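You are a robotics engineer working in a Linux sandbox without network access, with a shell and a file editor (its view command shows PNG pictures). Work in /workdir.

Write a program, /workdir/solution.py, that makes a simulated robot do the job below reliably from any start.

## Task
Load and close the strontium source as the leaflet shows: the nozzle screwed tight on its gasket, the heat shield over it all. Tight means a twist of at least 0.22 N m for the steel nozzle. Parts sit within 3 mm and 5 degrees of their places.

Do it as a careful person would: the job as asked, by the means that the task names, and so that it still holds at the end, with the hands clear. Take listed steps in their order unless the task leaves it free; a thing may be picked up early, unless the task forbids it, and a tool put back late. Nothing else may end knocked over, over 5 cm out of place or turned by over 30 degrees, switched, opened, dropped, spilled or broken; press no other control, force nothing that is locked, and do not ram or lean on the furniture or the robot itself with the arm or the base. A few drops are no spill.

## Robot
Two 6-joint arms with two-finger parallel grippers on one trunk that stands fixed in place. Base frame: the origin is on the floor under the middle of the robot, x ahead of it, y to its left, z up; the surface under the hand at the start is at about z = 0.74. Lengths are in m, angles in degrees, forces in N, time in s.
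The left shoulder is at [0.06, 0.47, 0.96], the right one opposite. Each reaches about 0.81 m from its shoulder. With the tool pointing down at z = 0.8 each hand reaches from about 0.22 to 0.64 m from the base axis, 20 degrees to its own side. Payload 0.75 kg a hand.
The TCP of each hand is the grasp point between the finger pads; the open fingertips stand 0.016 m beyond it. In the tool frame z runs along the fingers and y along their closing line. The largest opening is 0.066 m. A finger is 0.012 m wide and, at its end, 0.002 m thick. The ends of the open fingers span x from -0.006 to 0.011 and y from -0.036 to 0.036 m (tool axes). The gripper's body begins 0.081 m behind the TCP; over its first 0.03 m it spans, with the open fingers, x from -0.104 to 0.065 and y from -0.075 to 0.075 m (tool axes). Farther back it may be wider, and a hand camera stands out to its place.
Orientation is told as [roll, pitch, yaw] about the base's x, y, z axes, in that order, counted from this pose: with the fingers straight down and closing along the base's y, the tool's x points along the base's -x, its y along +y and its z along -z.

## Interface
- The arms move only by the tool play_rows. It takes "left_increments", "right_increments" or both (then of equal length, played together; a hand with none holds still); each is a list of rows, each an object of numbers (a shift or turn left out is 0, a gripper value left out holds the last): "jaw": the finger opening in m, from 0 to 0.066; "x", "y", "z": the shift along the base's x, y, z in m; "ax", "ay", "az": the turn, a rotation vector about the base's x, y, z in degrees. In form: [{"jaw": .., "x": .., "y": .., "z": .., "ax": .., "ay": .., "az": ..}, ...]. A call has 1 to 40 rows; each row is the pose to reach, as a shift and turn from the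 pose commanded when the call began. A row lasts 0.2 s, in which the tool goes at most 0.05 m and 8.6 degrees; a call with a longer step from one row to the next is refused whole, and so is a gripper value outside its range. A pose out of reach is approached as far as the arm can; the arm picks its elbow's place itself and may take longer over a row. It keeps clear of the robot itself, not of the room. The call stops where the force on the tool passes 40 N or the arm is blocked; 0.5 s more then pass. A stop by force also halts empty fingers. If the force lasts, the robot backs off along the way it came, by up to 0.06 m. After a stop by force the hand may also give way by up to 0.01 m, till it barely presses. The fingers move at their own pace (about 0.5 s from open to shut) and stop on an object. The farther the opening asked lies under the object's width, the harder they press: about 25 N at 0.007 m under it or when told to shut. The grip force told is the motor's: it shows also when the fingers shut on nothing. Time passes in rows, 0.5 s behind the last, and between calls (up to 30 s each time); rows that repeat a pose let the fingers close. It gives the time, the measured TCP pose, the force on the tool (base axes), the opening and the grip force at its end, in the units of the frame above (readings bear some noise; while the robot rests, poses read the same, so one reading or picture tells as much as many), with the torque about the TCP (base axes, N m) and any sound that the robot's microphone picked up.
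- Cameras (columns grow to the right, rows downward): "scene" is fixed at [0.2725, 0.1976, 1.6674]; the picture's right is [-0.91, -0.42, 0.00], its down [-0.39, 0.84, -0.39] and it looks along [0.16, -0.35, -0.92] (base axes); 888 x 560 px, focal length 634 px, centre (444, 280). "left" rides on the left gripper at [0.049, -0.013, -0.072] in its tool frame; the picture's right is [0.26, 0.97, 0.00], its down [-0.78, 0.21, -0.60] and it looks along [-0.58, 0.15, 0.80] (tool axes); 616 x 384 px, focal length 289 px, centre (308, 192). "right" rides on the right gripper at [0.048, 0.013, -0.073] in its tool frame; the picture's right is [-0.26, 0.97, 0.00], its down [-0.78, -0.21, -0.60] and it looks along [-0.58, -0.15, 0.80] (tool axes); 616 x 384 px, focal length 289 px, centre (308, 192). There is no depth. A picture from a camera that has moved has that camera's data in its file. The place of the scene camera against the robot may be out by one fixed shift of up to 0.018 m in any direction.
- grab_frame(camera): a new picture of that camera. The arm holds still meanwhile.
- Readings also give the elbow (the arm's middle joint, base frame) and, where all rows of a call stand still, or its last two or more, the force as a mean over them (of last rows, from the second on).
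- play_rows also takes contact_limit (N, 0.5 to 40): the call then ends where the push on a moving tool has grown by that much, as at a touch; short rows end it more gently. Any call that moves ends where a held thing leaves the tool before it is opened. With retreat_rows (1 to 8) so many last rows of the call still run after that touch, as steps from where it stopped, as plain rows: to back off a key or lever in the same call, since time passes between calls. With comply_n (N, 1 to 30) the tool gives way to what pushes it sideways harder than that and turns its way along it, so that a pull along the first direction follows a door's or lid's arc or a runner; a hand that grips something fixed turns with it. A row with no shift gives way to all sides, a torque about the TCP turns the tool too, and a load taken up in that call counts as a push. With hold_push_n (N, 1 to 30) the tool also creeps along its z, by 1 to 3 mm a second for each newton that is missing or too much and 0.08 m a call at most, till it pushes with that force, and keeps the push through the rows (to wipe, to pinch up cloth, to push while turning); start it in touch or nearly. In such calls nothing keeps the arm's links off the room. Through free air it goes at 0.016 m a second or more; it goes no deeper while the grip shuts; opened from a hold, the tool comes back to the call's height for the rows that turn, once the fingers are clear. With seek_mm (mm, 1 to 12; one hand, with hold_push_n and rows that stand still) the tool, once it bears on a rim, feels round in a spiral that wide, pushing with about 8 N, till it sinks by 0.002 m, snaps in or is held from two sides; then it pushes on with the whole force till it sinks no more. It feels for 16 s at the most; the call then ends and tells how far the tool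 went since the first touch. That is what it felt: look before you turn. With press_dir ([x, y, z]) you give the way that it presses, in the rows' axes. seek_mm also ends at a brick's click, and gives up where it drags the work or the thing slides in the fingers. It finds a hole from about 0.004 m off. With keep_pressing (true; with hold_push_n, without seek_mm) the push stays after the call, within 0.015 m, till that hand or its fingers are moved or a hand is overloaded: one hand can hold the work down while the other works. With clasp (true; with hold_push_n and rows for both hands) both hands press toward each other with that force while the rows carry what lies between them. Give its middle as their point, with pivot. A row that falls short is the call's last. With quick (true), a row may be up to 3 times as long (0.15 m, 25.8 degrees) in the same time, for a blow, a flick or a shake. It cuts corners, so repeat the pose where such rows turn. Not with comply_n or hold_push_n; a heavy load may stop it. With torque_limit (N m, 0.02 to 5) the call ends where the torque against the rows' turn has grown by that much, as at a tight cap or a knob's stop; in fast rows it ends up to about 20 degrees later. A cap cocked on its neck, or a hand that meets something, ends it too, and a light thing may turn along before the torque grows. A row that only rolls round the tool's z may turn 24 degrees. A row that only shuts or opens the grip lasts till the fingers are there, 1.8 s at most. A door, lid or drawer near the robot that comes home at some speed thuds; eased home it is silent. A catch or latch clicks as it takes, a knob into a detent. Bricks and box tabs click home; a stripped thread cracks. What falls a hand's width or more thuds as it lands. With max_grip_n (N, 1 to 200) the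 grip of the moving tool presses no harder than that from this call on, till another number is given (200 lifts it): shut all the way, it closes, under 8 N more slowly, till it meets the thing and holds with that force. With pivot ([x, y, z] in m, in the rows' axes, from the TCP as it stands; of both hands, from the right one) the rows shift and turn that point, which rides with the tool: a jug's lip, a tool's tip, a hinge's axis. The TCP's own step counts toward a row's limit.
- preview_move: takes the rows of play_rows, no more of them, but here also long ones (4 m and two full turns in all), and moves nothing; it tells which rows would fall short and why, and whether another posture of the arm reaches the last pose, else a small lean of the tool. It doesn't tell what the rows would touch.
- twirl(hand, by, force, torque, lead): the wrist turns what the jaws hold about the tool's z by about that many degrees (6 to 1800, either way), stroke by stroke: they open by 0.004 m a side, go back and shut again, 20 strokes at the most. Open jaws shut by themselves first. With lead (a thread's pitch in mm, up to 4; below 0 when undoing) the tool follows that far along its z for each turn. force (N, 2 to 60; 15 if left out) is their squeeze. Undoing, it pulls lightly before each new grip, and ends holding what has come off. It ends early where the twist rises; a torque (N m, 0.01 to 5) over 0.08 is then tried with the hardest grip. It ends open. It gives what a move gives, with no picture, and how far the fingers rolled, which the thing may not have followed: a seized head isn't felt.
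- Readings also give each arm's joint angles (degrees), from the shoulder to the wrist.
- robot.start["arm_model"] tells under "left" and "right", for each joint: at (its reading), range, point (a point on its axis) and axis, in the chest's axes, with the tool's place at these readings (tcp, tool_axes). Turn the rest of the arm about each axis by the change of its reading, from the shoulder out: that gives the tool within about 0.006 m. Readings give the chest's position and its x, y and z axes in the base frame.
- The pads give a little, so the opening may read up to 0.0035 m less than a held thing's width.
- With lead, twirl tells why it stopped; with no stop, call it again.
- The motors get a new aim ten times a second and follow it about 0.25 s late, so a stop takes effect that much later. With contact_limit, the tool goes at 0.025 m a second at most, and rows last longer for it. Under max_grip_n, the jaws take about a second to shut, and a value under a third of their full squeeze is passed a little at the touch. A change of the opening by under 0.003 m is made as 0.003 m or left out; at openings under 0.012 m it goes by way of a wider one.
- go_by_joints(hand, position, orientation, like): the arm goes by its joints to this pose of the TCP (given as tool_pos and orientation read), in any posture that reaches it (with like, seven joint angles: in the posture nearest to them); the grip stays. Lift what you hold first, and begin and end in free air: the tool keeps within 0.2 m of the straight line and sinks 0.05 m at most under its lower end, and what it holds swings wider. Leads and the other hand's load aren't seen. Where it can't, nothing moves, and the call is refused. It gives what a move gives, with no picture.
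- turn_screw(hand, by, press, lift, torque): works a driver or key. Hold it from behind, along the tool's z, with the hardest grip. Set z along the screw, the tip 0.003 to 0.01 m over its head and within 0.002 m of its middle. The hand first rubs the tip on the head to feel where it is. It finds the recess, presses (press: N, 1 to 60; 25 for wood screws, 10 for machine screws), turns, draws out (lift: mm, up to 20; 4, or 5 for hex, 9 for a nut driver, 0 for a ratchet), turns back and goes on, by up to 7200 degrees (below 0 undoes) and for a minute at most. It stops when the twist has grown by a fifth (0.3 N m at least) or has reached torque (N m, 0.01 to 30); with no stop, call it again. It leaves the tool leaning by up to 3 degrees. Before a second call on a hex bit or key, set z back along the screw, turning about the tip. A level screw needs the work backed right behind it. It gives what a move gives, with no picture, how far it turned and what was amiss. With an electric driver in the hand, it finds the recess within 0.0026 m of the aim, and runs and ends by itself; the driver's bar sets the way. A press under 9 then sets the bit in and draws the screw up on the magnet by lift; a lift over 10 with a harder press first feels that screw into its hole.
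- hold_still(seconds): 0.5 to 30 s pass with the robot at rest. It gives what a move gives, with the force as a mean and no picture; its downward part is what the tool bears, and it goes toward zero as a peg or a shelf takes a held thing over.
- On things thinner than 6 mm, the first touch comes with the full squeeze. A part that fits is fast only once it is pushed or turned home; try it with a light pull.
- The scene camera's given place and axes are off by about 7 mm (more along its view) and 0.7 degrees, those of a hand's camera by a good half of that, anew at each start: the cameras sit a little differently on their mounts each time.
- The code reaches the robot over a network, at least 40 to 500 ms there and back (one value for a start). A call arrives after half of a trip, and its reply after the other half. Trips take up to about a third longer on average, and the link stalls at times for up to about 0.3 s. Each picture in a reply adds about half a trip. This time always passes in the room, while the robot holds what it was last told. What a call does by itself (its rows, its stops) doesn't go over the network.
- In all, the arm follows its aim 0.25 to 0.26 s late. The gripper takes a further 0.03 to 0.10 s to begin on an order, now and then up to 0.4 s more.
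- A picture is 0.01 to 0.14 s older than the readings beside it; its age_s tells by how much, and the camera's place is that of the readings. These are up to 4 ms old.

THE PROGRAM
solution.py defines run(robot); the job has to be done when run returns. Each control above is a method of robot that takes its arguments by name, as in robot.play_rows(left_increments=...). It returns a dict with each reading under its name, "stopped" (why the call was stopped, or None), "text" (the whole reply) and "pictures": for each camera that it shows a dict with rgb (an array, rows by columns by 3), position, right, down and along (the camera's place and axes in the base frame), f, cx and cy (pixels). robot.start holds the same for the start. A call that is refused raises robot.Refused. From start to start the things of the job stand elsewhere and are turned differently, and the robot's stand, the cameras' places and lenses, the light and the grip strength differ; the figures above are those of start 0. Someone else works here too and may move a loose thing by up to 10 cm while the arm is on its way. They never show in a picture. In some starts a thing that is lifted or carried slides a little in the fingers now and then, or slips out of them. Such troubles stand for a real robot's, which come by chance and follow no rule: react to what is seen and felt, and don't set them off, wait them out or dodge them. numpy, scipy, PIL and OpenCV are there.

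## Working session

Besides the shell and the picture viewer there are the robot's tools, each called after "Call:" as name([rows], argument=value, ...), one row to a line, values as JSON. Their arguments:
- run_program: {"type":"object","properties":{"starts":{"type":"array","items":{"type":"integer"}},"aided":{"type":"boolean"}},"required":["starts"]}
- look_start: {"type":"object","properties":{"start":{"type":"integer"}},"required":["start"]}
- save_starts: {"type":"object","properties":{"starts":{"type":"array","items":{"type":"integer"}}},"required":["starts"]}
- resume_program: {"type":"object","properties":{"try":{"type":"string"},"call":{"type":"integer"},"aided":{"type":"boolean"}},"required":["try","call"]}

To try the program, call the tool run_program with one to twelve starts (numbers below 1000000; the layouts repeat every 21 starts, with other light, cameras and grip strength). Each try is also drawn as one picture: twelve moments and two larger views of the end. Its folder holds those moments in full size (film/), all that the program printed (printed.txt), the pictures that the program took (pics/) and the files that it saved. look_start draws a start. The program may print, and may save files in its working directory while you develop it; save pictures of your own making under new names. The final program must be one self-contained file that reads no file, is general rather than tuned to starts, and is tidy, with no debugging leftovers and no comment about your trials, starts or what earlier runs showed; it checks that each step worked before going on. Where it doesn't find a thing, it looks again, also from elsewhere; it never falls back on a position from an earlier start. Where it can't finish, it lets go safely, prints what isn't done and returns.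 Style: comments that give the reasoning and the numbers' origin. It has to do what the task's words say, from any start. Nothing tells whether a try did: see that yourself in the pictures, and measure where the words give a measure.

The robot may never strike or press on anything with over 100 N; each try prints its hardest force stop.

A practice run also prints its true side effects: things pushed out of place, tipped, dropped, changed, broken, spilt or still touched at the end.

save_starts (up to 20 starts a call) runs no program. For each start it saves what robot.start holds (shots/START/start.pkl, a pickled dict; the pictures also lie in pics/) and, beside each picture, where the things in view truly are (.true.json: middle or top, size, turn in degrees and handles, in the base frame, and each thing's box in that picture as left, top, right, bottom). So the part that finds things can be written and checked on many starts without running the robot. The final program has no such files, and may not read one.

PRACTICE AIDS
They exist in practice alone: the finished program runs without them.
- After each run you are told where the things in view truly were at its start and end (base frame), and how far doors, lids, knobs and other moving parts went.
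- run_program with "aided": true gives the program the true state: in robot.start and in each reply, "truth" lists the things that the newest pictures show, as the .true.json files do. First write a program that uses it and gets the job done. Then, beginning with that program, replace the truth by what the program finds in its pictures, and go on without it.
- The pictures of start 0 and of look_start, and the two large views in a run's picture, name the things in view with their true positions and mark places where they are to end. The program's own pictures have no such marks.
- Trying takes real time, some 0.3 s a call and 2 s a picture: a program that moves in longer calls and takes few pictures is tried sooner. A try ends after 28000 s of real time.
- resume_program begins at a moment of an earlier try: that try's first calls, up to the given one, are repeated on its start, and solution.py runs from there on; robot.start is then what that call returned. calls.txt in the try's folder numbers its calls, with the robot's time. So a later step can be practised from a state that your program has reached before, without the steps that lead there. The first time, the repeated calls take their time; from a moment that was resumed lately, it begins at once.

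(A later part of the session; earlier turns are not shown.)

```bash
cd /workdir; cat src/e_parts.py
```

```text
# ------------------------------------------------------------------- parts

# The point between the finger pads that is laid on a part's axis: their middle, 4 mm behind the tips.
PINCH = np.array([4.4, 0, 11]) * MM
# The value of max_grip_n that lifts the limit. Nozzle, shield and gasket get it; the slim parts need only 15 N.
FULL_GRIP = 200


class Part:
    """A turned part. Its frame lies in the middle of the end that goes down, with z along its axis.

    sections: (from, to, radius, colour) in mm, measured in calibrated close-ups.
    rings: further circles on its ends, as (height, radius).
    hold: (height, width) of the place where the fingers take it.
    rest: how it is laid out for the job, as (height over the mat, whether it lies).
    """

    least_score = 0.4                            # of a close fit: a part gets 0.47 or more, other things less
    unevenness = 1.2 * MM, 0.3 * DEG             # how far its height and tilt at rest may seem off (one sigma)

    def __init__(self, name, sections, rings, hold, rest=(0, False)):
        self.name = name
        self.sections = [(low * MM, high * MM, radius * MM, colour) for low, high, radius, colour in sections]
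        self.rings = np.array(rings).reshape(-1, 2) * MM
        self.grip_height, self.grip_width = np.array(hold) * MM
        self.length = self.sections[-1][1]
        self.barrel, self.off_axis = self.length, 0      # how far apart its end faces are, and where they are pinched
        self.radius = max(section[2] for section in self.sections)
        self.key = max(self.sections, key=lambda section: section[2])     # the stoutest section
        # The colour that must not be round it: most parts have the mat there, gasket and slug their black stands.
        self.apart = self.key[3] if self.key[3] in ("copper", "olive") else "bare"
        self.grip_force = FULL_GRIP if self.radius > 12 * MM else 15
        self.rests = {rest}                      # all the ways in which it may be resting
        self.pose = None                         # where it was last seen at rest
        self.score = 0                           # how well the scene camera made it out there
        self.not_at = []                         # places where a close look did not find it
        self.handled = None                      # (scene picture, its middle, its extent) before the fingers were at it

    def handle(self, scene):
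        """Once the fingers have been at it, it may also stand or lie on the mat."""
        self.handled, self.not_at = (scene.rgb, self.middle(self.pose), self.radius + self.length / 2), []
        self.rests |= {(0, False), (0, self.length > self.radius)}

    def dismiss(self):
        """Something else was taken for it, or it has been moved: it is to be looked for elsewhere."""
        self.not_at.append(self.middle(self.pose))
        self.pose = None

    def middle(self, pose):
        """The middle of the stoutest section."""
        return carry(pose, (self.key[0] + self.key[1]) / 2 * UP)

    def attitudes(self, lying):
        """The poses in which it stands or lies at the origin."""
        return [self.lying(azimuth) for azimuth in np.arange(0, 360, 15) * DEG] if lying else [np.eye(4)]

    def lying(self, azimuth):
        """Its pose when it lies at the origin with its upper end toward the azimuth."""
        return frame(self.radius * UP, about_z(azimuth) @ about_y(np.pi / 2)) @ frame(-self.middle(np.eye(4)))

    def hold(self, lean):
        """Its pose in the tool frame when the fingers take it at this lean from its axis."""
        return invert(frame(self.grip_height * UP, tool_axes(0, lean)) @ frame(-PINCH))

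    def spare_holds(self):
        """Further holds, which only serve to get it out of a tight place where it lies:
        elsewhere along its barrel, or by the barrel's end faces."""
        holds = [self.hold(lean) @ frame((self.grip_height - height) * UP) for lean in np.arange(-135, 136, 15) * DEG
                 for height in np.linspace(max(0.7 * self.radius, 5 * MM), self.barrel - 5 * MM, 4)]
        holds += [invert(frame([self.off_axis, 0, self.barrel / 2], about_y(-np.pi / 2) @ about_z(roll)) @ frame(-PINCH))
                  for roll in (-np.pi / 2, np.pi / 2)]
        return [hold for hold in holds if tilt_of(self.pose) > 45 * DEG and self.width(hold) < OPEN - 10 * MM]

    def width(self, hold):
        """The fingers' opening at this hold; their pads reach 5 mm to either side of the pinch."""
        if abs(hold[1, 2]) > 0.7:
            return self.barrel
        height = carry(invert(hold), PINCH)[2]
        return 2 * min(self.sections, key=lambda section: (max(section[0] - height, height - section[1], 5 * MM), -section[2]))[2]

    def hides(self, points, eye):
        return np.any([behind(points, eye, radius - 0.1 * MM, low + 0.05 * MM, high - 0.05 * MM)
                       for low, high, radius, _ in self.sections], axis=0)

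    def shape(self, eye):
        rows = [circle(height * UP, radius, 20) for height, radius in self.rings]
        for low, high, radius, colour in self.sections:
            change = WARM if colour in ("red", "copper") else ANY
            count = int(np.clip(radius / (0.35 * MM), 10, 50))
            rows += [circle(low * UP, radius, count), circle(high * UP, radius, count, change),
                     flanks(eye, radius, low, high, int(np.clip((high - low) / (2 * MM), 1, 20)), change)]
        rows = np.vstack(rows)
        return rows[~self.hides(rows[:, :3], eye)]

    def shape_at(self, pose):
        """Its shape, with what is known of the ground behind it at this pose."""
        return self.shape

    def paint(self, eye, pixel):
        """Groups of points (points, colour, weight) that should show a colour, or with a weight below 0 should not."""
        groups, (_, _, _, main) = [], self.key
        for low, high, radius, colour in self.sections:
            side = np.vstack([circle((low + (high - low) * share) * UP, radius, 12) for share in (0.2, 0.5, 0.8)])
            points = [side[(unit(eye - side[:, :3]) * side[:, 6:9]).sum(1) > 0.3, :3]]
            for height in (low, high):
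                inner = max([ring for at, ring in self.rings if at == height], default=0.4 * radius)
                points.append(circle(height * UP, (inner + radius) / 2, 12)[:, :3])
            points = np.vstack(points)
            points = points[~self.hides(points, eye)]
            if len(points) > 3:
                groups.append((points, colour, 1.0 if colour == main else 0.3))
        rows = self.shape(eye)[::2]
        sight = unit(rows[:, :3] - eye)
        points = rows[:, :3] + unit(np.cross(sight, np.cross(rows[:, 6:9], sight))) * max(3 * pixel, 0.25 * self.radius)
        points = points[~self.hides(2 * points - eye, eye)]
        total = sum(weight for _, _, weight in groups)
        groups = [(points, colour, weight / total) for points, colour, weight in groups] + [(points, self.apart, -1.5)]
        # Only the brass tip tells the nozzle's two ends apart: it must show at one, and not at the other.
        for low, high, radius, colour in self.sections:
            if colour == "brass":
                for weight, heights in ((1, np.linspace(low, high, 3)), (-1, self.key[1] - np.linspace(low, high, 3) + 1 * MM)):
                    points = np.vstack([circle(height * UP, 0.6 * radius, 6)[:, :3] for height in heights])
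                    shown = ~behind(points, eye, self.key[2], *self.key[:2])
                    groups.append((points[shown], colour, 0.7 * weight * shown.mean()))
        return groups

    def candidates(self, view, centre, reach, lying, allowed):
        """Places on the level of the centre, within its reach, where the part may stand or lie."""
        low, high, radius, colour = self.key
        lift = (radius if lying else max(high - radius, (low + high) / 2)) * UP
        return [place - lift for place in spots(view, (colour, self.apart), radius, centre + lift, reach, allowed)]

    def credit(self, views, pose):
        """How far a fit of its outline at this pose is to be believed."""
        return 1

    def snagged(self):
        """Its attitudes when it sticks on the way into its seat."""
        return [np.eye(4)]

    def balls(self):
        """Balls (place, radius) that fill the part."""
        return np.array([[0, 0, height, radius] for low, high, radius, _ in self.sections
                         for height in np.linspace(min(low + radius, (low + high) / 2), max(high - radius, (low + high) / 2), 3)])

    def posts(self):
        """Upright cylinders (x, y, radius, top) that cover the part where it stands or lies."""
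        if self.pose[2, 2] > 0.9:
            return [[*self.pose[:2, 3], radius, self.pose[2, 3] + high] for _, high, radius, _ in self.sections]
        return [[*carry(self.pose, ball[:3])[:2], ball[3], carry(self.pose, ball[:3])[2] + ball[3]] for ball in self.balls()]


class Crucible(Part):
    """Its outline is the same both ways round; only the bore tells its ends apart."""

    def credit(self, views, pose):
        """A missing bore costs a pose some edges anyway. A bore that shows at the closed end must count against it too."""
        bore, shares = circle((0, 0, 0), self.rings[0, 1], 20), [0]
        for view in views:
            _, pixels, normals, changes = outline(view, lambda eye: bore, pose)
            if unit(view.eye - pose[:3, 3]) @ pose[:3, 2] < -0.5 and len(pixels) > 10:
                shares.append(find_edges(view, pixels, normals, changes, 1.5)[1].mean())
        return 1 - 0.25 * max(shares)


class Slug(Part):
    """It stands in a hole of the loading block, so it may also land on top of that."""

    def handle(self, scene):
        super().handle(scene)
        self.rests |= {(BLOCK[2], False), (BLOCK[2], True)}

    def shape_at(self, pose):
        """Where it lies on the mat, its dull flanks merge with its shadow; only the change to green shows them."""
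        def on_mat(eye):
            rows = self.shape(eye)
            rows[np.abs(rows[:, 5]) > 0.9, 9:] = GREY
            return rows

        return on_mat if tilt_of(pose) > 45 * DEG and pose[2, 3] < TABLE + BLOCK[2] / 2 else self.shape

    def credit(self, views, pose):
        """Its ends are alike, so it is taken to lie the same way round from one look to the next."""
        return float(self.pose is None or pose[:3, 2] @ self.pose[:3, 2] > -0.5)


class Nozzle(Part):
    """It lies on its side, so a neighbour may leave no room for a finger beside its middle."""

    def __init__(self, *arguments):
        super().__init__(*arguments)
        # The barrel ends at the brass tip, and fingers on its end faces have to stay 5 mm short of that.
        self.barrel, self.off_axis = self.sections[-1][0], 13.5 * MM

    def hold(self, lean):
        """Heavy and stout as it is, the fingertips reach 3 mm farther past its widest."""
        return shifted(super().hold(lean), -3 * MM * UP)


class Shield(Part):
    """Its polished wall mirrors the mat, so it is told by its outline, its bright lid and its dark bore and mouth."""

    def paint(self, eye, pixel):
        (wall, _, _), *_, (around, _, _) = super().paint(eye, pixel)
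        mouth = np.vstack([circle((0, 0, 0), radius * MM, 14)[:, :3] for radius in (22, 32)])
        lid, bore = mouth + self.key[1] * UP, circle(self.length * UP, 4 * MM, 6)[:, :3]
        end = [(mouth, "black", 0.7)] if eye[2] < 0 else [(lid[~self.hides(lid, eye)], "steel", 0.4), (bore, "black", 0.3)]
        return [(wall, "steel", 0.3), (around, "bare", -0.7)] + end

    def candidates(self, view, centre, reach, lying, allowed):
        if lying:
            return super().candidates(view, centre, reach, lying, allowed)
        grain, found = view.grain(2.0), []
        for tile in grid(reach, 0.08) + centre:  # within a tile it looks much the same
            shifts = grid(0.06, 5 * MM)
            shifts = shifts[(np.abs(shifts) < 0.042).all(1) & allowed(tile + shifts + self.key[1] * UP)]
            if len(shifts):
                scores = likeness(view, self, frame(tile), shifts) + 2 * edge_scores(view, self.shape, frame(tile), shifts, grain)
                found.append(np.c_[tile + shifts, scores])
        found = np.vstack(found + [np.r_[centre, -np.inf]])
        return found[peaks(found[:, :3], found[:, 3], 0.04, 6), :3]


class Ring(Part):
    """A flat ring. Its edges are rounded, so only its outer and inner silhouettes are sharp."""

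    least_score = 0.55                           # it gets over 0.65, but other round things up to 0.5

    def handle(self, scene):
        """Light as it is, it may come to lean on the foot of its peg."""
        super().handle(scene)
        self.unevenness = 3 * MM, 8 * DEG

    def shape(self, eye):
        rows = []
        for radius, side in ((self.radius, 1), (self.rings[0, 1], -1)):
            wall = circle((0, 0, 0), radius, 40)
            wall[:, 6:9] *= side
            facing = ((eye - wall[:, :3]) * wall[:, 6:9]).sum(1) > 0
            wall[:, 2] = np.where(facing == (eye[2] > 0), 0, self.length)
            rows.append(wall)
        return np.vstack(rows)

    def credit(self, views, pose):
        """The steel neck has the same outline, so a pose counts only as far as copper shows there.
        Glare tells nothing either way."""
        points = carry(pose, circle(self.length / 2 * UP, (self.radius + self.rings[0, 1]) / 2, 48)[:, :3])
        over = points + 3 * MM * UP              # a false fit sinks into the neck, which would hide the points themselves
        orange, dull = (sum(view.pick(view.project(points[view.shows(over)]), view.colours[colour]).sum() for view in views)
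                        for colour in ("orange", "dull"))
        return min((orange + 5) / (orange + dull + 5) / 0.75, 1)

    def snagged(self):
        """Its attitudes when it may hang on the crucible's rim, which it does at up to 30 degrees."""
        return [np.eye(4)] + [frame(axes=turn(tilt * level(azimuth)))
                              for tilt in (14 * DEG, 28 * DEG) for azimuth in np.arange(0, 360, 20) * DEG]


class Plate:
    """A flat rectangle of one colour, given by its middle and half of each side."""

    def __init__(self, middle, half_width, half_length, colour, margin):
        self.middle, self.halves = np.array(middle), np.array([half_width, half_length])
        self.colour, self.margin = colour, margin

    def shape(self, eye):
        along = np.linspace(-0.9, 0.9, 14)[:, None]
        return np.vstack([edge(self.middle + side * out + along * run, unit(run), unit(side * out), ANY)
                          for out, run in (self.halves, self.halves[::-1]) for side in (-1, 1)])

    def paint(self, eye, pixel):
        rows = self.shape(eye)
        return [(rows[:, :3] + side * self.margin * rows[:, 6:9], self.colour, weight)
                for side, weight in ((-0.6, 1.0), (1.0, -1.0))]


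# The leaflet is a card tent: half its depth, half its length and its height. Its frame lies on the table
# under the ridge, with x pointing away from the robot; the lower half of its front is looked for.
LEAFLET = np.array([0.0965, 0.21, 0.265])
LEAFLET_FRONT = Plate(LEAFLET * [-0.75, 0, 0.25], LEAFLET * [0.25, 0, 0.25], LEAFLET * [0, 1, 0], "bare", 0.012)
# The loading block: half its length, half its width and its height; and where the slug stands in it.
BLOCK, SLUG_HOLE = np.array([(76, 21, 22), (57, 0, 4)]) * MM
BLOCK_TOP = Plate(BLOCK * [0, 0, 1], BLOCK * [0, 1, 0], BLOCK * [1, 0, 0], "black", 0.012)
# The gasket lies 18 mm over the table on the shoulder of its peg.
PEG, PEG_SHOULDER = Part("peg", [(0, 4.5, 24, "black"), (4.5, 18, 11.3, "black")], [], (0, 0)), 18 * MM


def likeness(view, thing, pose, shifts, grain=None):
    """For each shift of the pose, how well the picture's colours, and its edges if given, fit the thing (to 1)."""
    scores = np.zeros(len(shifts))
    for points, colour, weight in thing.paint(carry(invert(pose), view.eye), norm(pose[:3, 3] - view.eye) / view.focal):
        if len(points):
            scores += weight * view.pick(view.project(carry(pose, points) + shifts[:, None]), view.colours[colour]).mean(1)
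    return scores if grain is None else (scores + edge_scores(view, thing.shape, pose, shifts, grain)) / 2


def spots(view, colours, size, centre, reach, allowed):
    """The places, on the level of the centre, where a patch of this radius and the first colour stands out
    most from the second colour."""
    line = np.arange(-reach, reach, size / 3)
    places = np.stack(np.meshgrid(line, line, [0.0]), -1)[:, :, 0] + centre
    inner, outer = (view.pick(view.project(places), view.colours[colour]).astype(np.float32) for colour in colours)
    contrast = (cv2.GaussianBlur((inner + outer) / 2, (0, 0), 1.8) - cv2.GaussianBlur(outer, (0, 0), 5)).ravel()
    places = places.reshape(-1, 3)
    kept = np.flatnonzero((contrast > 0.03) & (norm(places - centre) < reach))
    kept = [index for batch in np.array_split(kept, len(kept) // 5000 + 1) for index in batch[allowed(places[batch])]]
    return places[kept][peaks(places[kept], contrast[kept], 1.5 * size, 16)] if kept else []


def best_match(view, thing, poses, reach, grain):
    """The best (score, pose) of a thing within a level shift of one of these poses."""
    found = []
    for pose in poses:
        shifts = grid(reach, reach / 4)
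        scores = likeness(view, thing, pose, shifts)
        found.append((scores.max(), shifted(pose, shifts[scores.argmax()])))
    finer = []
    for _, pose in sorted(found, key=lambda match: -match[0])[:4]:
        shifts = grid(reach / 2, reach / 12)
        scores = likeness(view, thing, pose, shifts, grain)
        finer.append((scores.max(), shifted(pose, shifts[scores.argmax()])))
    return max(finer, key=lambda match: match[0])


def find_part(view, part, centre, reach, lying, allowed):
    """Matches (score, pose) of a part that stands or lies on the level of the centre."""
    attitudes = part.attitudes(lying)
    grain = view.grain(np.clip(0.08 * part.radius / norm(centre - view.eye) * view.focal, 1, 2.5))
    return [best_match(view, part, [shifted(pose, place) for pose in attitudes], 0.5 * part.radius + 3 * MM, grain)
            for place in part.candidates(view, centre, reach, lying, allowed)]


def best_fit(views, part, poses, shifts, spread, possible=None):
    """The best (score, fit) of a part in close views, starting from these poses and shifts.

    spread: a function that gives the covariance of a pose.
    possible: for a part at rest, a function that tells whether it can have a pose. Only such a part
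    has the mat behind it, so only then do the colours count.
    The score is the mean of the likeness and the fit's share.
    """
    grains = [view.grain(2.0) for view in views]

    def likings(pose, shifts):
        """The scores by the edges alone, and by edges and colours."""
        edges = np.mean([edge_scores(view, part.shape, pose, shifts, grain) for view, grain in zip(views, grains)], axis=0)
        if not possible:
            return [edges]
        # Some lights make a stand look like its part, so the colours can only speak for a pose, not against it.
        return [edges, (edges + np.mean([np.maximum(likeness(view, part, pose, shifts), 0) for view in views], axis=0)) / 2]

    def allowed(pose):
        return not possible or possible(pose)

    def credit(pose):
        return allowed(pose) * part.credit(views, pose)

    starts = []
    for scores in np.swapaxes([likings(pose, shifts) for pose in poses], 0, 1):
        found = [(row[index], shifted(pose, shifts[index])) for pose, row in zip(poses, scores) for index in peaks(shifts, row, 4 * MM, 4)]
        found = sorted(found, key=lambda match: -match[0] * allowed(match[1]))[:60]
        starts += [pose for _, pose in sorted(found, key=lambda match: -match[0] * credit(match[1]))[:8]]
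    fits = [fit_shape(views, part.shape_at(pose), pose, spread(pose)) for pose in starts]
    # A pose that is mostly hidden must not win with the few edges that it has left.
    enough = 1 + 0.8 * np.median([sum(len(outline(view, part.shape, pose)[0]) for view in views) for pose in poses])
    scores = [(fit.share + likings(fit.pose, np.zeros((1, 3)))[-1][0]) / 2 * min(fit.count / enough, 1) * credit(fit.pose) for fit in fits]
    return max(scores), fits[np.argmax(scores)]


def fit_resting(views, room, part, place, reach):
    """The (score, fit) of a part whose middle lies within a level shift of a place, in any way that it may rest."""
    poses = [shifted(pose, [*(place - part.middle(pose))[:2], TABLE + height])
             for height, lying in part.rests for pose in part.attitudes(lying)]

    def spread(pose):
        (height, tilt), swing = part.unevenness, 8 * DEG if tilt_of(pose) > 45 * DEG else 0.1 * DEG
        return spread_about(pose, frame(part.middle(pose)), [5 * MM, 5 * MM, height, tilt, tilt, swing])

    pixel = norm(place - views[-1].eye) / views[-1].focal
    return best_fit(views, part, poses, grid(reach, (3 if len(poses) < 5 else 5) * pixel), spread, partial(room.bears, part))


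def fit_held(views, part, hold, slide, swing):
    """The (score, fit) of a part in the hand whose camera took the last view.

    Midway between the fingers, it may slide along their faces and swing about their closing line.
    """
    tool = views[-1].tool
    pinch, hold = tool @ frame(PINCH), shifted(hold, carry(hold, part.grip_height * UP) * [0, -1, 0])
    poses = [pinch @ frame(axes=about_y(angle)) @ frame(-PINCH) @ hold for angle in np.arange(-swing, swing + DEG, 3 * DEG)]
    shifts = grid(slide, 1.2 * MM)[:, [0, 2, 1]] @ tool[:3, :3].T
    sigmas = [4 * MM, 0.8 * MM, 4 * MM, 2 * DEG, 6 * DEG, 2 * DEG]
    return best_fit(views, part, poses, shifts, lambda pose: spread_about(pose, pinch, sigmas))


def fit_seated(views, part, seat, low, high):
    """The (score, fit) of a part that sticks in its seat, between these heights over its proper place."""
    middle = (low + high) / 2
    poses = [shifted(seat.pose, middle * UP) @ attitude for attitude in (part.snagged() if low > 0 else [np.eye(4)])]
    # The fit of the flat gasket at home must keep its height, or it sinks onto the lines of the thread below.
    height = 2 * MM if low > 0 else min(2 * MM, part.length / 5)
    gate, sigmas = frame(seat.at(seat.gate)), [0.5 * MM, 0.5 * MM, height, 2 * DEG, 2 * DEG, 0.1 * DEG]
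    return best_fit(views, part, poses, np.outer(np.arange(low, high + MM / 2, MM) - middle, UP),
                    lambda pose: spread_about(pose, gate, sigmas))


def find_leaflet(view, source):
    """It stands behind the source and faces the robot, give or take 30 degrees."""
    shifts, found = grid(0.24, 0.008), []
    for angle in np.arange(-30, 31, 3) * DEG:
        pose = frame([source[0, 3] + 0.28, source[1, 3], TABLE], about_z(angle))
        scores = likeness(view, LEAFLET_FRONT, pose, shifts)
        found.append((scores.max(), shifted(pose, shifts[scores.argmax()])))
    pose = max(found, key=lambda match: match[0])[1]
    return best_match(view, LEAFLET_FRONT, [pose @ frame(axes=about_z(k * DEG)) for k in (-2, -1, 0, 1, 2)], 0.012, view.grain(1.5))


def find_block(view, slug, centre, reach, allowed):
    """The loading block's (score, pose), turned so that the slug is at the end that its x axis points to."""
    grain, turns = view.grain(1.2), [about_z(angle) for angle in np.arange(0, 180, 6) * DEG]
    matches = [best_match(view, BLOCK_TOP, [frame(place - BLOCK_TOP.middle, axes) for axes in turns], 0.035, grain)
               for place in spots(view, ("black", "bare"), 0.035, centre + BLOCK_TOP.middle, reach, allowed)]
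    if not matches:
        return 0, None
    score, pose = max(matches, key=lambda match: match[0])
    score, pose = best_match(view, BLOCK_TOP, [pose @ frame(axes=about_z(k * DEG)) for k in (-3, -1, 1, 3)], 0.012, grain)
    ends = [pose, pose @ frame(axes=about_z(np.pi))]
    return score, max(ends, key=lambda end: best_match(view, slug, [end @ frame(SLUG_HOLE)], 0.008, grain)[0])


def make_parts():
    heater = [(0, 32, 3.75, "steel"), (32, 47, 6, "red")]
    return [Part("first heater", heater, [], (40, 12)),
            Part("second heater", heater, [], (40, 12)),
            Crucible("crucible", [(0, 47.3, 9, "white")], [(47.3, 6.1)], (41, 18)),
            Slug("slug", [(0, 53.2, 5.9, "olive")], [(54.2, 4.9)], (48, 12), (SLUG_HOLE[2], False)),
            Ring("gasket", [(0, 1.7, 13.25, "copper")], [(1.7, 9.55), (0, 9.55)], (1.5, 26.5), (PEG_SHOULDER, False)),
            Nozzle("nozzle", [(0, 37, 17.5, "steel"), (39.2, 44, 4.4, "brass")], [(0, 13.6), (10.3, 17.5), (39.2, 15.6)],
                   (28, 35), (0, True)),
            Shield("shield", [(0, 92.5, 38.2, "steel"), (92.5, 115, 14, "steel")], [(115, 8.8)], (103, 28))]
```

```bash
cd /workdir; ls runs | tail -30; grep -h -B6 -A2 "do not get round" runs/026_start128/log.txt | cut -c1-200 | head -90
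```

```text
024_start207
024_start208
024_start209
024_start210
024_start211
024_start212
025_start113
025_start114
025_start115
025_start116
025_start117
025_start118
025_start119
025_start120
025_start121
025_start122
025_start124
025_start127
026_start114
026_start119
026_start120
026_start122
026_start127
026_start128
026_start129
026_start130
026_start131
026_start132
026_start135
026_start136
[224]    sight slug score 0.62 share 0.77 [-0.  -1.9  0.5]
[224]      both score 0.52 share 0.61 [338.8 288.8 742.8]
[224]      truth c [0.358, 0.31, 0.746] z [0.738, 0.754] tilt 90 yaw 141.0 minus fit [2.6 0.5 3.2]
[226]    at grasp [-1.  -1.1 -5.6] [ 0.  -0.2  0.3]
[227]    at grasp [-1.1 -1.5 -5.6] [-0.  -0.3  0.2]
[228]    at grasp [-1.1 -1.5 -5.6] [-0.  -0.3  0.2]
[228] TROUBLE the fingers do not get round the slug
[230]       route left [0, np.int32(1)] lack 0.0
[232]       route left [0, np.int32(1)] lack 0.0
--
[268]    sight slug score 0.62 share 0.73 [ 1.3 -1.5 -0.3]
[268]      both score 0.49 share 0.62 [339.  288.4 742.5]
[268]      truth c [0.358, 0.31, 0.746] z [0.738, 0.754] tilt 90 yaw 141.0 minus fit [2.6 0.7 3.5]
[270]    at grasp [ 0.2  0.9 -5.3] [-0.1  0.1 -0.1]
[271]    at grasp [-0.1  0.3 -5.3] [-0.4 -0.1 -0.1]
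[272]    at grasp [-0.4  0.2 -5.3] [-0.2 -0.   1. ]
[272] TROUBLE the fingers do not get round the slug
[274]       route left [0, np.int32(1)] lack 0.0
[276]       route left [0, np.int32(1)] lack 0.0
```

```bash
cd /workdir; cat src/f_room.py; sed -n 1,60p src/a_geom.py
```

```text
# ---------------------------------------------------------------- planning

# Balls (x, y, z, radius in mm, margins included) that cover a finger, y counted from its inner face,
# and the rest of the hand: rail, both camera housings and the wrist.
FINGER_BALLS = np.array([(x, y, z, 1.2) for z, xs, ys in ((14.5, (0.3, 4.6, 9), (1,)), (8, (-2, 4, 10.5), (1.3, 4.2)))
                         for x in xs for y in ys]
                        + [(x, 5.5, 0, 4.5) for x in (-3, 3.5, 10)] + [(x, 9, -13, 8) for x in (-5, 2.5, 10)]
                        + [(-5, 14, -30, 13), (9, 14, -30, 13), (-9, 21, -52, 21), (13, 21, -52, 21)]) * MM
HAND_BALLS = np.array([(x, y, -97, 26) for x in (-14, 14) for y in (-56, -19, 19, 56)]
                      + [(52, y, -78, 22) for y in (-12, 12)] + [(-85, y, -106, 27) for y in (-8, 8)]
                      + [(-50, 0, -112, 26), (0, 0, -140, 42), (0, 0, -195, 42)]) * MM
# A posture drawn in toward the shoulder, whatever the waist and the rolls: the hand is 0.3 m over the table.
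TUCKED = np.array([np.nan, -25, 112, np.nan, 85, np.nan]) * DEG
PARKED = {name: frame([0.25, 0.5 * side, 1.08], tool_axes(0.15 * side, 0)) for name, side in SIDE.items()}
# From these poses, higher than anything on the table, the hands' cameras overlook the mat.
LOOKOUTS = {name: [frame([0.3, y * side, 1.03], tool_axes(-0.2 * side, 0)) for y in (0.25, 0.05)] for name, side in SIDE.items()}
# After a setback a view is taken from aside or more steeply, by these degrees, lest the same glare or cover spoil it.
OTHER_VIEWS = [(0, 0), (35, -12), (-35, 12), (-50, -12), (50, 12)]
# Boxes by their lowest and highest corners: the robot's own deck, and what is fixed round the source's foot.
DECK = np.array([[(-999, -999, 0), (180, 999, 845)]]) * MM
FIXTURES = np.array([[(-63, -63, -99), (63, 63, 9)],                 # its base plate
                     [(-999, 325, -99), (999, 999, 110)],            # the higher table on the left
                     [(-999, -999, -99), (999, -362, 18)],           # the next job's leads and plugs
                     [(52, -999, -99), (999, -362, 105)]]) * MM      # and its chassis, with the handles


def off_boxes(points, boxes):
    return norm(np.maximum(boxes[:, 0] - points[:, None], points[:, None] - boxes[:, 1]).clip(0)).min(1)


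def parked(arm):
    return near(arm.pose, arm.home, 0.05, 20 * DEG)


def moved_balls(pose, balls):
    return np.c_[carry(pose, balls[:, :3]), balls[:, 3]]


def arm_balls(arm, joints, width, loaded=False):
    """Balls in the base frame that cover an arm and, if loaded, what it holds."""
    tool = arm.pose_at(joints)
    fingers = FINGER_BALLS + [0, width / 2, 0, 0]
    load = [moved_balls(arm.hold, arm.part.balls())] if loaded and arm.part else []
    hand = np.vstack([fingers, fingers * [1, -1, 1, 1], HAND_BALLS] + load)
    elbow, wrist = elbow_of(arm.name, joints + arm.zero), carry(tool, -HAND * UP)
    forearm = np.c_[np.linspace(elbow, wrist, 6)[:-1], np.full(5, 0.045)]
    return np.vstack([moved_balls(tool, hand), forearm])


def behind_balls(balls, points, eye):
    sight, offset = unit(eye - points), balls[:, :3] - points[:, None]
    along = np.maximum((offset * sight[:, None]).sum(-1), 0)
    return ((offset ** 2).sum(-1) - along ** 2 < balls[:, 3] ** 2).any(1)


def home_for(arm, eye):
    """Where an arm waits: ahead of its shoulder, or swung in over the deck if it would hide the mat from this eye."""
    joints = arm.joints_for(PARKED[arm.name])
    upper_arm = np.c_[np.linspace(SHOULDER[arm.name], elbow_of(arm.name, joints), 6), np.full(6, 0.07)]
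    mat = grid(0.25, 0.04) * [0.85, 1.7, 0] + [0.48, 0.04, TABLE]
    if behind_balls(np.vstack([arm_balls(arm, joints, OPEN) + [0, 0, 0, 0.01], upper_arm]), mat, eye).mean() > 0.15:
        joints[0] -= 100 * DEG * SIDE[arm.name]
    return arm.pose_at(joints)


def behind_fingers(tool, width, points, eye):
    """A line of sight passes through a convex piece if it enters all its faces' planes before it leaves any."""
    hidden = np.zeros(len(points), bool)
    for planes, side in itertools.product(FINGER_PLANES, (-1, 1)):
        start, end = ((carry(invert(tool), places) * [1, side, 1] - [0, width / 2, 0]) @ planes[:, :3].T + planes[:, 3]
                      for places in (points, eye))
        crossing = start / (start - end + 1e-12)
        hidden |= np.where(start > end, crossing, 0).max(1).clip(0) < np.where(start > end, 1, crossing).min(1).clip(None, 1)
    return hidden


def behind_part(part, pose, points, eye):
    return part.hides(carry(invert(pose), points), carry(invert(pose), eye))


def behind_posts(posts, points, eye):
    return np.any([behind(points, eye, radius, TABLE - 0.01, top, (x, y)) for x, y, radius, top in posts], axis=0)


class Room:
    """What the arms must keep off, and ways round it."""

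    def __init__(self, arms, parts):
        self.arms, self.parts = arms, parts
        self.source = self.leaflet = None
        self.block = np.eye(4)                   # the loading block's pose, once it is found
        self.retries = 0                         # the setbacks with the present part; each changes views and grasps
        self.stands = {}                         # the posts of the slug's block and of the gasket's peg, by part

    def other(self, arm):
        return next(one for one in self.arms if one is not arm)

    def source_posts(self):
        """Upright cylinders (x, y, radius, top): flange, body and neck."""
        x, y, top = self.source[:3, 3]
        return [[x, y, FLANGE_RADIUS, top - BODY_HEIGHT + 2 * MM], [x, y, BODY_RADIUS, top], [x, y, NECK_RADIUS, top + NECK_HEIGHT]]

    def posts(self, but=None):
        posts = self.source_posts() + [[x, y, 5.5 * MM, TABLE + 13 * MM] for x, y, _ in carry(self.source, SCREWS)]
        posts += [post for stand in self.stands.values() for post in stand]
        resting = [part for part in self.parts if part.pose is not None and part is not but]
        return np.array(posts + [post for part in resting for post in part.posts()])

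    def on_mat(self, places, margin):
        """Which places lie that far within this job's part of the mat, between the table's edges and the tape."""
        x, y, _ = np.moveaxis(places - self.source[:3, 3], -1, 0)
        return np.min([x + 0.21, 0.21 - x, y + 0.3, 0.3 - y], axis=0) > margin

    def bears(self, part, pose):
        """Whether a part that was let go can rest at this pose: on or in the block, or beside that and the base plate."""
        if not part.handled or isinstance(part, Ring):
            return True
        axis = carry(pose, np.outer(np.linspace(0.1, 0.9, 5) * part.length, UP))
        on_block, on_plate = ((np.abs(carry(invert(base), axis)[:, :2]) < halves[:2]).all(1)
                              for base, halves in ((self.block, BLOCK), (self.source, FIXTURES[0, 1])))
        foot = axis[2, 2] - TABLE - (part.radius if tilt_of(pose) > 45 * DEG else part.length / 2)
        return on_block[2] if foot > BLOCK[2] / 2 else foot > SLUG_HOLE[2] / 2 or not (on_block.any() or on_plate[2])

    def over_leaflet(self, points):
        x, y, z = np.moveaxis(carry(invert(self.leaflet), points), -1, 0)
        slope = (np.abs(x) * LEAFLET[2] + z * LEAFLET[0] - LEAFLET[0] * LEAFLET[2]) / np.hypot(LEAFLET[0], LEAFLET[2])
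        return np.max([slope, np.abs(y) - LEAFLET[1], z - LEAFLET[2]], axis=0)

    def behind_leaflet(self, points, eye):
        return (self.over_leaflet(points + unit(eye - points) * np.arange(0, 0.4, 0.02)[:, None, None]) < 0.005).any(0)

    def screened(self, view, but):
        """The view, knowing what all things but one (a part, or None for the source) hide in it."""
        view = copy.copy(view)
        poses = {part: part.pose for part in self.parts} | {arm.part: arm.pose @ arm.hold for arm in self.arms if arm.part}
        view.screens = [partial(behind_part, part, pose) for part, pose in poses.items() if part is not but and pose is not None]
        for arm in (arm for arm in self.arms if arm is not view.arm):
            view.screens += [partial(behind_balls, arm_balls(arm, arm.joints, arm.width)[2 * len(FINGER_BALLS):]),
                             partial(behind_fingers, arm.pose, arm.width)]
        if but is not None:
            view.screens.append(partial(behind_posts, self.source_posts() + self.stands.get(but, [])))
        return view

    def checker(self, arm=None, but=None, coming=()):
        """A function that tells by how much balls clear the things but one. For an arm's balls it minds the
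        other arm too, where it is and at the tool poses that it is coming to."""
        posts, other = self.posts(but), self.other(arm)
        others = np.vstack([arm_balls(other, joints, other.width, loaded=True)
                            for joints in [other.joints] + [other.joints_for(tool) for tool in coming]])
        on_table = invert(shifted(self.source, (TABLE - self.source[2, 3]) * UP))

        def clearance(balls):
            place, radius = balls[:, :3], balls[:, 3]
            beside, over = norm(place[:, None, :2] - posts[:, :2]) - posts[:, 2], place[:, 2:] - posts[:, 3]
            free = [np.where((beside > 0) & (over > 0), np.hypot(beside, over), np.maximum(beside, over)).min(1),
                    off_boxes(place, DECK), off_boxes(carry(on_table, place), FIXTURES),
                    place[:, 2] - TABLE + 5 * MM * (radius < 5 * MM),    # the fingertips may touch the mat
                    self.over_leaflet(place) - 0.008]
            if arm:
                free.append((norm(place[:, None] - others[:, :3]) - others[:, 3]).min(1) - 0.012)
            return (np.min(free, axis=0) - radius).min()

        return clearance

    def route(self, arm, goal):
        """Joint readings, a row each, from here to a posture; None if there is no free way.

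        The way is the shortest through a few postures: both ends drawn back, raised or tucked in.
        """
        clearance = self.checker(arm)
        postures = [arm.joints, goal]
        for joints, far_end in zip(postures[:2], postures[::-1]):
            tool = arm.pose_at(joints)
            postures += [arm.joints_for(shifted(backed(tool, back), rise * UP))
                         for back, rise in itertools.product((0, 0.05, 0.12), (0, 0.07, 0.15)) if back or rise]
            postures += [joints + share * np.nan_to_num(TUCKED - joints) for share in (0.3, 0.6, 1)]
            postures.append(np.r_[joints[0], np.where(np.isnan(TUCKED), far_end, TUCKED)[1:]])
        postures[2:] = [joints for joints in postures[2:] if ease(joints) > 0]

        def free(joints):
            return clearance(arm_balls(arm, joints, max(arm.width, arm.jaw), loaded=True))

        def rows(start, end):
            span = max(np.abs(end - start).max() / (6 * DEG), norm(arm.pose_at(start)[:3, 3] - arm.pose_at(end)[:3, 3]) / 0.03)
            return int(span) + 1

        def lack(joints):
            # Fast moves stray by a centimetre or so; near its ends a way need be no freer than they are.
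            wanted = [at_end + 0.15 * norm(arm.pose_at(joints)[:3, 3] - place) - 2 * MM for place, at_end in ends]
            return max(min([0.02] + wanted) - free(joints), 0)

        ends = [(arm.pose_at(joints)[:3, 3], free(joints)) for joints in postures[:2]]
        lengths, lacks = np.array([[rows(a, b) + 2.0 for a in postures] for b in postures]), {}
        while True:
            # Only the legs of the way that is shortest so far are checked; a tight one then counts as longer.
            before, corners = dijkstra(lengths, indices=1, return_predecessors=True)[1], [0]
            while corners[-1] != 1:
                corners.append(before[corners[-1]])
            legs = list(zip(corners, corners[1:]))
            if all(leg in lacks for leg in legs):
                break
            for a, b in set(legs) - set(lacks):
                lacks[a, b] = lacks[b, a] = max(map(lack, np.linspace(postures[a], postures[b], 2 * rows(postures[a], postures[b]) + 1)))
                lengths[a, b] = lengths[b, a] = lengths[a, b] + 4000 * lacks[a, b]
        LOG('      route', arm.name, corners, 'lack %.1f' % (max(lacks[leg] for leg in legs) / MM))
        if max(lacks[leg] for leg in legs) > 0.012:
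            return None
        # Each leg's first row repeats the corner, so that the trailing arm does not cut it.
        return [joints for a, b in legs for joints in np.linspace(postures[a], postures[b], rows(postures[a], postures[b]) + 1)][1:]

    def travel(self, arm, pose, jaw=None):
        path = self.route(arm, arm.joints_for(pose))
        if path is None:
            raise Trouble("there is no free way for the %s arm" % arm.name)
        # A short last row brings the arm gently to rest.
        arm.follow(path[:-1] + [0.2 * ([arm.joints] + path)[-2] + 0.8 * path[-1], path[-1]], jaw, rest=2)

    def park(self, *arms):
        """Out of the scene camera's and the other arm's way."""
        if len(arms) > 1 and not parked(arms[0]) and not self.route(arms[0], arms[0].joints_for(arms[0].home)):
            arms = arms[::-1]                    # the second one has to make way first
        for arm in arms:
            if not parked(arm):
                self.travel(arm, arm.home)
            if arm.adrift:
                arm.pin_aim()

    def visit(self, arm, target, azimuth, lean, distance, tilt=0.0, jaw=OPEN, coming=()):
        """Go to a free pose, as like the wished one as may be, whose camera sees the target over the fingertips.
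        Tells whether there is one."""
        clearance, options, blocked = self.checker(arm, coming=coming), [], []
        sight = arm.mount[:3, :3] @ unit(np.array([0, -0.4, 1.0]))
        aside, steeper = np.array(OTHER_VIEWS[self.retries % len(OTHER_VIEWS)]) * DEG
        for swing, more, farther in itertools.product(np.arange(-75, 76, 15) * DEG, np.arange(-40, 61, 10) * DEG, np.arange(0, 0.16, 0.025)):
            axes = tool_axes(azimuth + swing, lean + more) @ about_x(tilt)
            pose = frame(target - axes @ (arm.mount[:3, 3] + sight * (distance + farther)), axes)
            joints = arm.joints_for(pose)
            # With the forearm rolled over, its play tips the other way and spoils the calibration.
            rolled = max(abs(joints[3]) - 70 * DEG, 0) / 2
            options.append(((swing - aside) ** 2 + (more + steeper) ** 2 + (8 * farther) ** 2 + rolled ** 2, pose, joints))
        for _, pose, joints in sorted(options, key=lambda option: option[0]):
            if ease(joints) < 0 or any(np.abs(joints - tried).max() < 20 * DEG for tried in blocked) or len(blocked) > 3:
                continue
            ray = np.linspace(target, carry(pose, arm.mount[:3, 3]), 12)[3:]
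            if clearance(arm_balls(arm, joints, OPEN)) > 0.012 and self.checker(arm)(np.c_[ray, np.zeros(9)]) > 0:
                if self.route(arm, joints):
                    LOG('      visit', arm.name, 'dist %.3f lean %d' % (norm(ray[-1] - target), 180 - tilt_of(pose) / DEG), (joints / DEG).round())
                    self.travel(arm, pose, jaw)
                    return True
                blocked.append(joints)
        return False
import copy
import itertools
from contextlib import suppress
from functools import partial

import cv2
import numpy as np
from scipy.ndimage import map_coordinates
from scipy.sparse.csgraph import dijkstra
from scipy.spatial import ConvexHull
from scipy.spatial.transform import Rotation

MM = 0.001
DEG = np.pi / 180
UP = np.array([0.0, 0.0, 1.0])
TABLE = 0.74


class Trouble(Exception):
    """A step has gone wrong; the text says how."""


# ---------------------------------------------------------------- geometry
# Poses are 4 x 4 matrices, lengths are in m and angles in radians.

def frame(place=(0, 0, 0), axes=None):
    pose = np.eye(4)
    pose[:3, 3] = place
    if axes is not None:
        pose[:3, :3] = axes
    return pose


def turn(vector):
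    return cv2.Rodrigues(np.asarray(vector, float))[0]


def turn_of(axes):
    return Rotation.from_matrix(axes).as_rotvec()


def about_x(angle):
    c, s = np.cos(angle), np.sin(angle)
    return np.array([[1, 0, 0], [0, c, -s], [0, s, c]])


def about_y(angle):
    c, s = np.cos(angle), np.sin(angle)
    return np.array([[c, 0, s], [0, 1, 0], [-s, 0, c]])


def about_z(angle):
    c, s = np.cos(angle), np.sin(angle)
    return np.array([[c, -s, 0], [s, c, 0], [0, 0, 1]])


def invert(pose):
    return frame(-pose[:3, :3].T @ pose[:3, 3], pose[:3, :3].T)
```

```bash
cd /workdir; grep -n "TROUBLE\|STOP\|DROP\|gripped\|at grasp\|==\|both score\|truth c" runs/026_start128/log.txt | sed -n '/== slug/,/== gasket/p' | cut -c1-190 | head -90
```

```text
260:[174] == slug
269:[179]      truth c [0.423, 0.284, 0.771] z [0.744, 0.798] tilt 0 yaw -109.0 minus fit [ 3.1 -0.8  0.1]
273:[181]      both score 0.54 share 0.74 [420.9 285.6 742.6]
274:[181]      truth c [0.423, 0.284, 0.771] z [0.744, 0.798] tilt 0 yaw -109.0 minus fit [ 2.2 -1.6  1.8]
275:[183]    at grasp [-1.6 -0.8 -2.2] [-0.1 -0.2  0.4]
276:[184]    at grasp [-1.   0.8 -0.9] [-0.1 -0.2  0.3]
277:[185]    gripped 0.0105 13.8
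279:[189] DROP slug 0.2282955061561367 [0.4468 0.2317 0.8503]
280:[190] TROUBLE staged drop of the slug
291:[198]      truth c [0.358, 0.31, 0.746] z [0.738, 0.754] tilt 90 yaw 141.0 minus fit [-114.5  143.6  -73.8]
293:[198]      truth c [0.358, 0.31, 0.746] z [0.738, 0.754] tilt 90 yaw 141.0 minus fit [-114.4  143.7  -86.7]
304:[203]      truth c [0.358, 0.31, 0.746] z [0.738, 0.754] tilt 90 yaw 141.0 minus fit [ 2.5 -0.8  0.8]
308:[205]      both score 0.47 share 0.63 [339.1 288.4 743.1]
309:[205]      truth c [0.358, 0.31, 0.746] z [0.738, 0.754] tilt 90 yaw 141.0 minus fit [2.3 0.8 2.9]
310:[207]    at grasp [ 0.3  0.1 -6.8] [-0.3  0.1  0. ]
311:[208] STOP ['stopped in row 4 (left hand): the force on the tool passed its limit at 40 N (the readings are from after the stop); the commanded pose is now the measured one']
312:[208] TROUBLE the left arm did not finish a move: stopped in row 4 (left hand): the force on the tool passed its limit at 40 N (the readings are from after the stop); the commanded pose 
323:[217]      truth c [0.358, 0.31, 0.746] z [0.738, 0.754] tilt 90 yaw 141.0 minus fit [-114.7  143.6  -74.3]
325:[217]      truth c [0.358, 0.31, 0.746] z [0.738, 0.754] tilt 90 yaw 141.0 minus fit [-114.7  143.6  -85.7]
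336:[222]      truth c [0.358, 0.31, 0.746] z [0.738, 0.754] tilt 90 yaw 141.0 minus fit [ 3.  -0.5  1.1]
340:[224]      both score 0.52 share 0.61 [338.8 288.8 742.8]
341:[224]      truth c [0.358, 0.31, 0.746] z [0.738, 0.754] tilt 90 yaw 141.0 minus fit [2.6 0.5 3.2]
342:[226]    at grasp [-1.  -1.1 -5.6] [ 0.  -0.2  0.3]
343:[227]    at grasp [-1.1 -1.5 -5.6] [-0.  -0.3  0.2]
344:[228]    at grasp [-1.1 -1.5 -5.6] [-0.  -0.3  0.2]
345:[228] TROUBLE the fingers do not get round the slug
356:[236]      truth c [0.358, 0.31, 0.746] z [0.738, 0.754] tilt 90 yaw 141.0 minus fit [-114.9  143.4  -75.9]
358:[236]      truth c [0.358, 0.31, 0.746] z [0.738, 0.754] tilt 90 yaw 141.0 minus fit [-115.   143.4  -93.1]
368:[241]      truth c [0.358, 0.31, 0.746] z [0.738, 0.754] tilt 90 yaw 141.0 minus fit [  62.8 -201.5  -20.1]
378:[245]      truth c [0.358, 0.31, 0.746] z [0.738, 0.754] tilt 90 yaw 141.0 minus fit [ 3.  -0.1  1.1]
382:[247]      both score 0.49 share 0.45 [338.1 288.7 745.4]
383:[247]      truth c [0.358, 0.31, 0.746] z [0.738, 0.754] tilt 90 yaw 141.0 minus fit [3.2 0.6 0.6]
384:[249]    at grasp [ 0.8 -0.  -4.4] [-0.2 -0.1 -0.3]
385:[250]    at grasp [ 0.5 -0.4 -4.2] [-0.2 -0.   0.4]
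386:[251]    at grasp [ 0.6 -0.7 -4.1] [-0.5  0.   0.3]
387:[252] STOP ['stopped in row 1 (left hand): the force on the tool passed its limit at 47 N (the readings are from after the stop); the commanded pose is now the measured one']
388:[252] TROUBLE the left arm did not finish a move: stopped in row 1 (left hand): the force on the tool passed its limit at 47 N (the readings are from after the stop); the commanded pose 
399:[261]      truth c [0.358, 0.31, 0.746] z [0.738, 0.754] tilt 90 yaw 141.0 minus fit [-114.7  143.5  -75.4]
401:[261]      truth c [0.358, 0.31, 0.746] z [0.738, 0.754] tilt 90 yaw 141.0 minus fit [-114.4  143.7 -116.1]
412:[266]      truth c [0.358, 0.31, 0.746] z [0.738, 0.754] tilt 90 yaw 141.0 minus fit [ 3.8 -0.5  0.2]
416:[268]      both score 0.49 share 0.62 [339.  288.4 742.5]
417:[268]      truth c [0.358, 0.31, 0.746] z [0.738, 0.754] tilt 90 yaw 141.0 minus fit [2.6 0.7 3.5]
418:[270]    at grasp [ 0.2  0.9 -5.3] [-0.1  0.1 -0.1]
419:[271]    at grasp [-0.1  0.3 -5.3] [-0.4 -0.1 -0.1]
420:[272]    at grasp [-0.4  0.2 -5.3] [-0.2 -0.   1. ]
421:[272] TROUBLE the fingers do not get round the slug
432:[280]      truth c [0.358, 0.31, 0.746] z [0.738, 0.754] tilt 90 yaw 141.0 minus fit [-114.8  143.5  -75. ]
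434:[280]      truth c [0.358, 0.31, 0.746] z [0.738, 0.754] tilt 90 yaw 141.0 minus fit [-114.5  143.5  -84.3]
445:[285]      truth c [0.358, 0.31, 0.746] z [0.738, 0.754] tilt 90 yaw 141.0 minus fit [ 2.7 -0.6  1. ]
449:[287]      both score 0.50 share 0.65 [338.8 288.6 743.3]
450:[287]      truth c [0.358, 0.31, 0.746] z [0.738, 0.754] tilt 90 yaw 141.0 minus fit [2.8 0.5 2.7]
451:[289]    at grasp [-0.3 -0.8 -4.7] [-0.1 -0.2 -0.2]
452:[290]    at grasp [-0.3 -0.8 -4.7] [-0.1 -0.3 -0.1]
453:[291]    at grasp [-0.4 -1.1 -4.8] [-0.1 -0.3  0.5]
454:[292]    gripped 0.0211 13.4
455:[292] TROUBLE the fingers have missed the slug
466:[300]      truth c [0.358, 0.31, 0.746] z [0.738, 0.754] tilt 90 yaw 141.0 minus fit [-114.8  143.4  -74. ]
468:[300]      truth c [0.358, 0.31, 0.746] z [0.738, 0.754] tilt 90 yaw 141.0 minus fit [-114.6  143.5  -87.1]
478:[305]      truth c [0.358, 0.31, 0.746] z [0.738, 0.754] tilt 90 yaw 141.0 minus fit [  62.9 -201.7  -20. ]
488:[309]      truth c [0.358, 0.31, 0.746] z [0.738, 0.754] tilt 90 yaw 141.0 minus fit [ 3.  -0.5  1.1]
492:[311]      both score 0.51 share 0.61 [338.9 288.3 743.6]
493:[311]      truth c [0.358, 0.31, 0.746] z [0.738, 0.754] tilt 90 yaw 141.0 minus fit [2.7 0.7 2.4]
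494:[313]    at grasp [-0.3 -1.2 -4.2] [ 0.1 -0.1 -0.4]
495:[314]    at grasp [-0.5 -1.4 -4.3] [-0.5 -0.3  0.3]
496:[315]    at grasp [-0.7 -1.1 -4.2] [-0.4 -0.3  0.7]
497:[316]    gripped 0.0195 12.4
498:[316] TROUBLE the fingers have missed the slug
509:[324]      truth c [0.358, 0.31, 0.746] z [0.738, 0.754] tilt 90 yaw 141.0 minus fit [-114.3  143.9  -73.3]
511:[324]      truth c [0.358, 0.31, 0.746] z [0.738, 0.754] tilt 90 yaw 141.0 minus fit [-114.2  143.4 -105.7]
522:[329]      truth c [0.358, 0.31, 0.746] z [0.738, 0.754] tilt 90 yaw 141.0 minus fit [3.4 0.5 0.4]
526:[331]      both score 0.53 share 0.60 [338.8 288.4 744.2]
527:[331]      truth c [0.358, 0.31, 0.746] z [0.738, 0.754] tilt 90 yaw 141.0 minus fit [2.9 0.6 1.7]
528:[333]    at grasp [-1.2 -1.  -3.9] [-0.2 -0.1  0. ]
529:[334]    at grasp [-1.5 -1.3 -3.8] [-0.1 -0.1  0.9]
530:[335]    at grasp [-1.4 -1.1 -3.9] [-0.1 -0.2  0.6]
531:[336]    gripped 0.0105 12.2
540:[343]      truth c [0.473, 0.162, 0.887] z [0.86, 0.914] tilt 179 yaw -119.0 minus fit [ 1.1 -5.   1.3]
545:[346]      truth c [0.473, 0.162, 0.875] z [0.848, 0.903] tilt 179 yaw -119.0 minus fit [ 1.4 -4.4  0.9]
575:[372]      truth c [0.474, 0.164, 0.863] z [0.835, 0.89] tilt 177 yaw -118.0 minus fit [ 1.  -4.2  1.7]
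584:[380]      truth c [0.475, 0.165, 0.825] z [0.798, 0.852] tilt 180 yaw -121.0 minus fit [ 2.2 -1.8  1.1]
585:[380] == gasket
```

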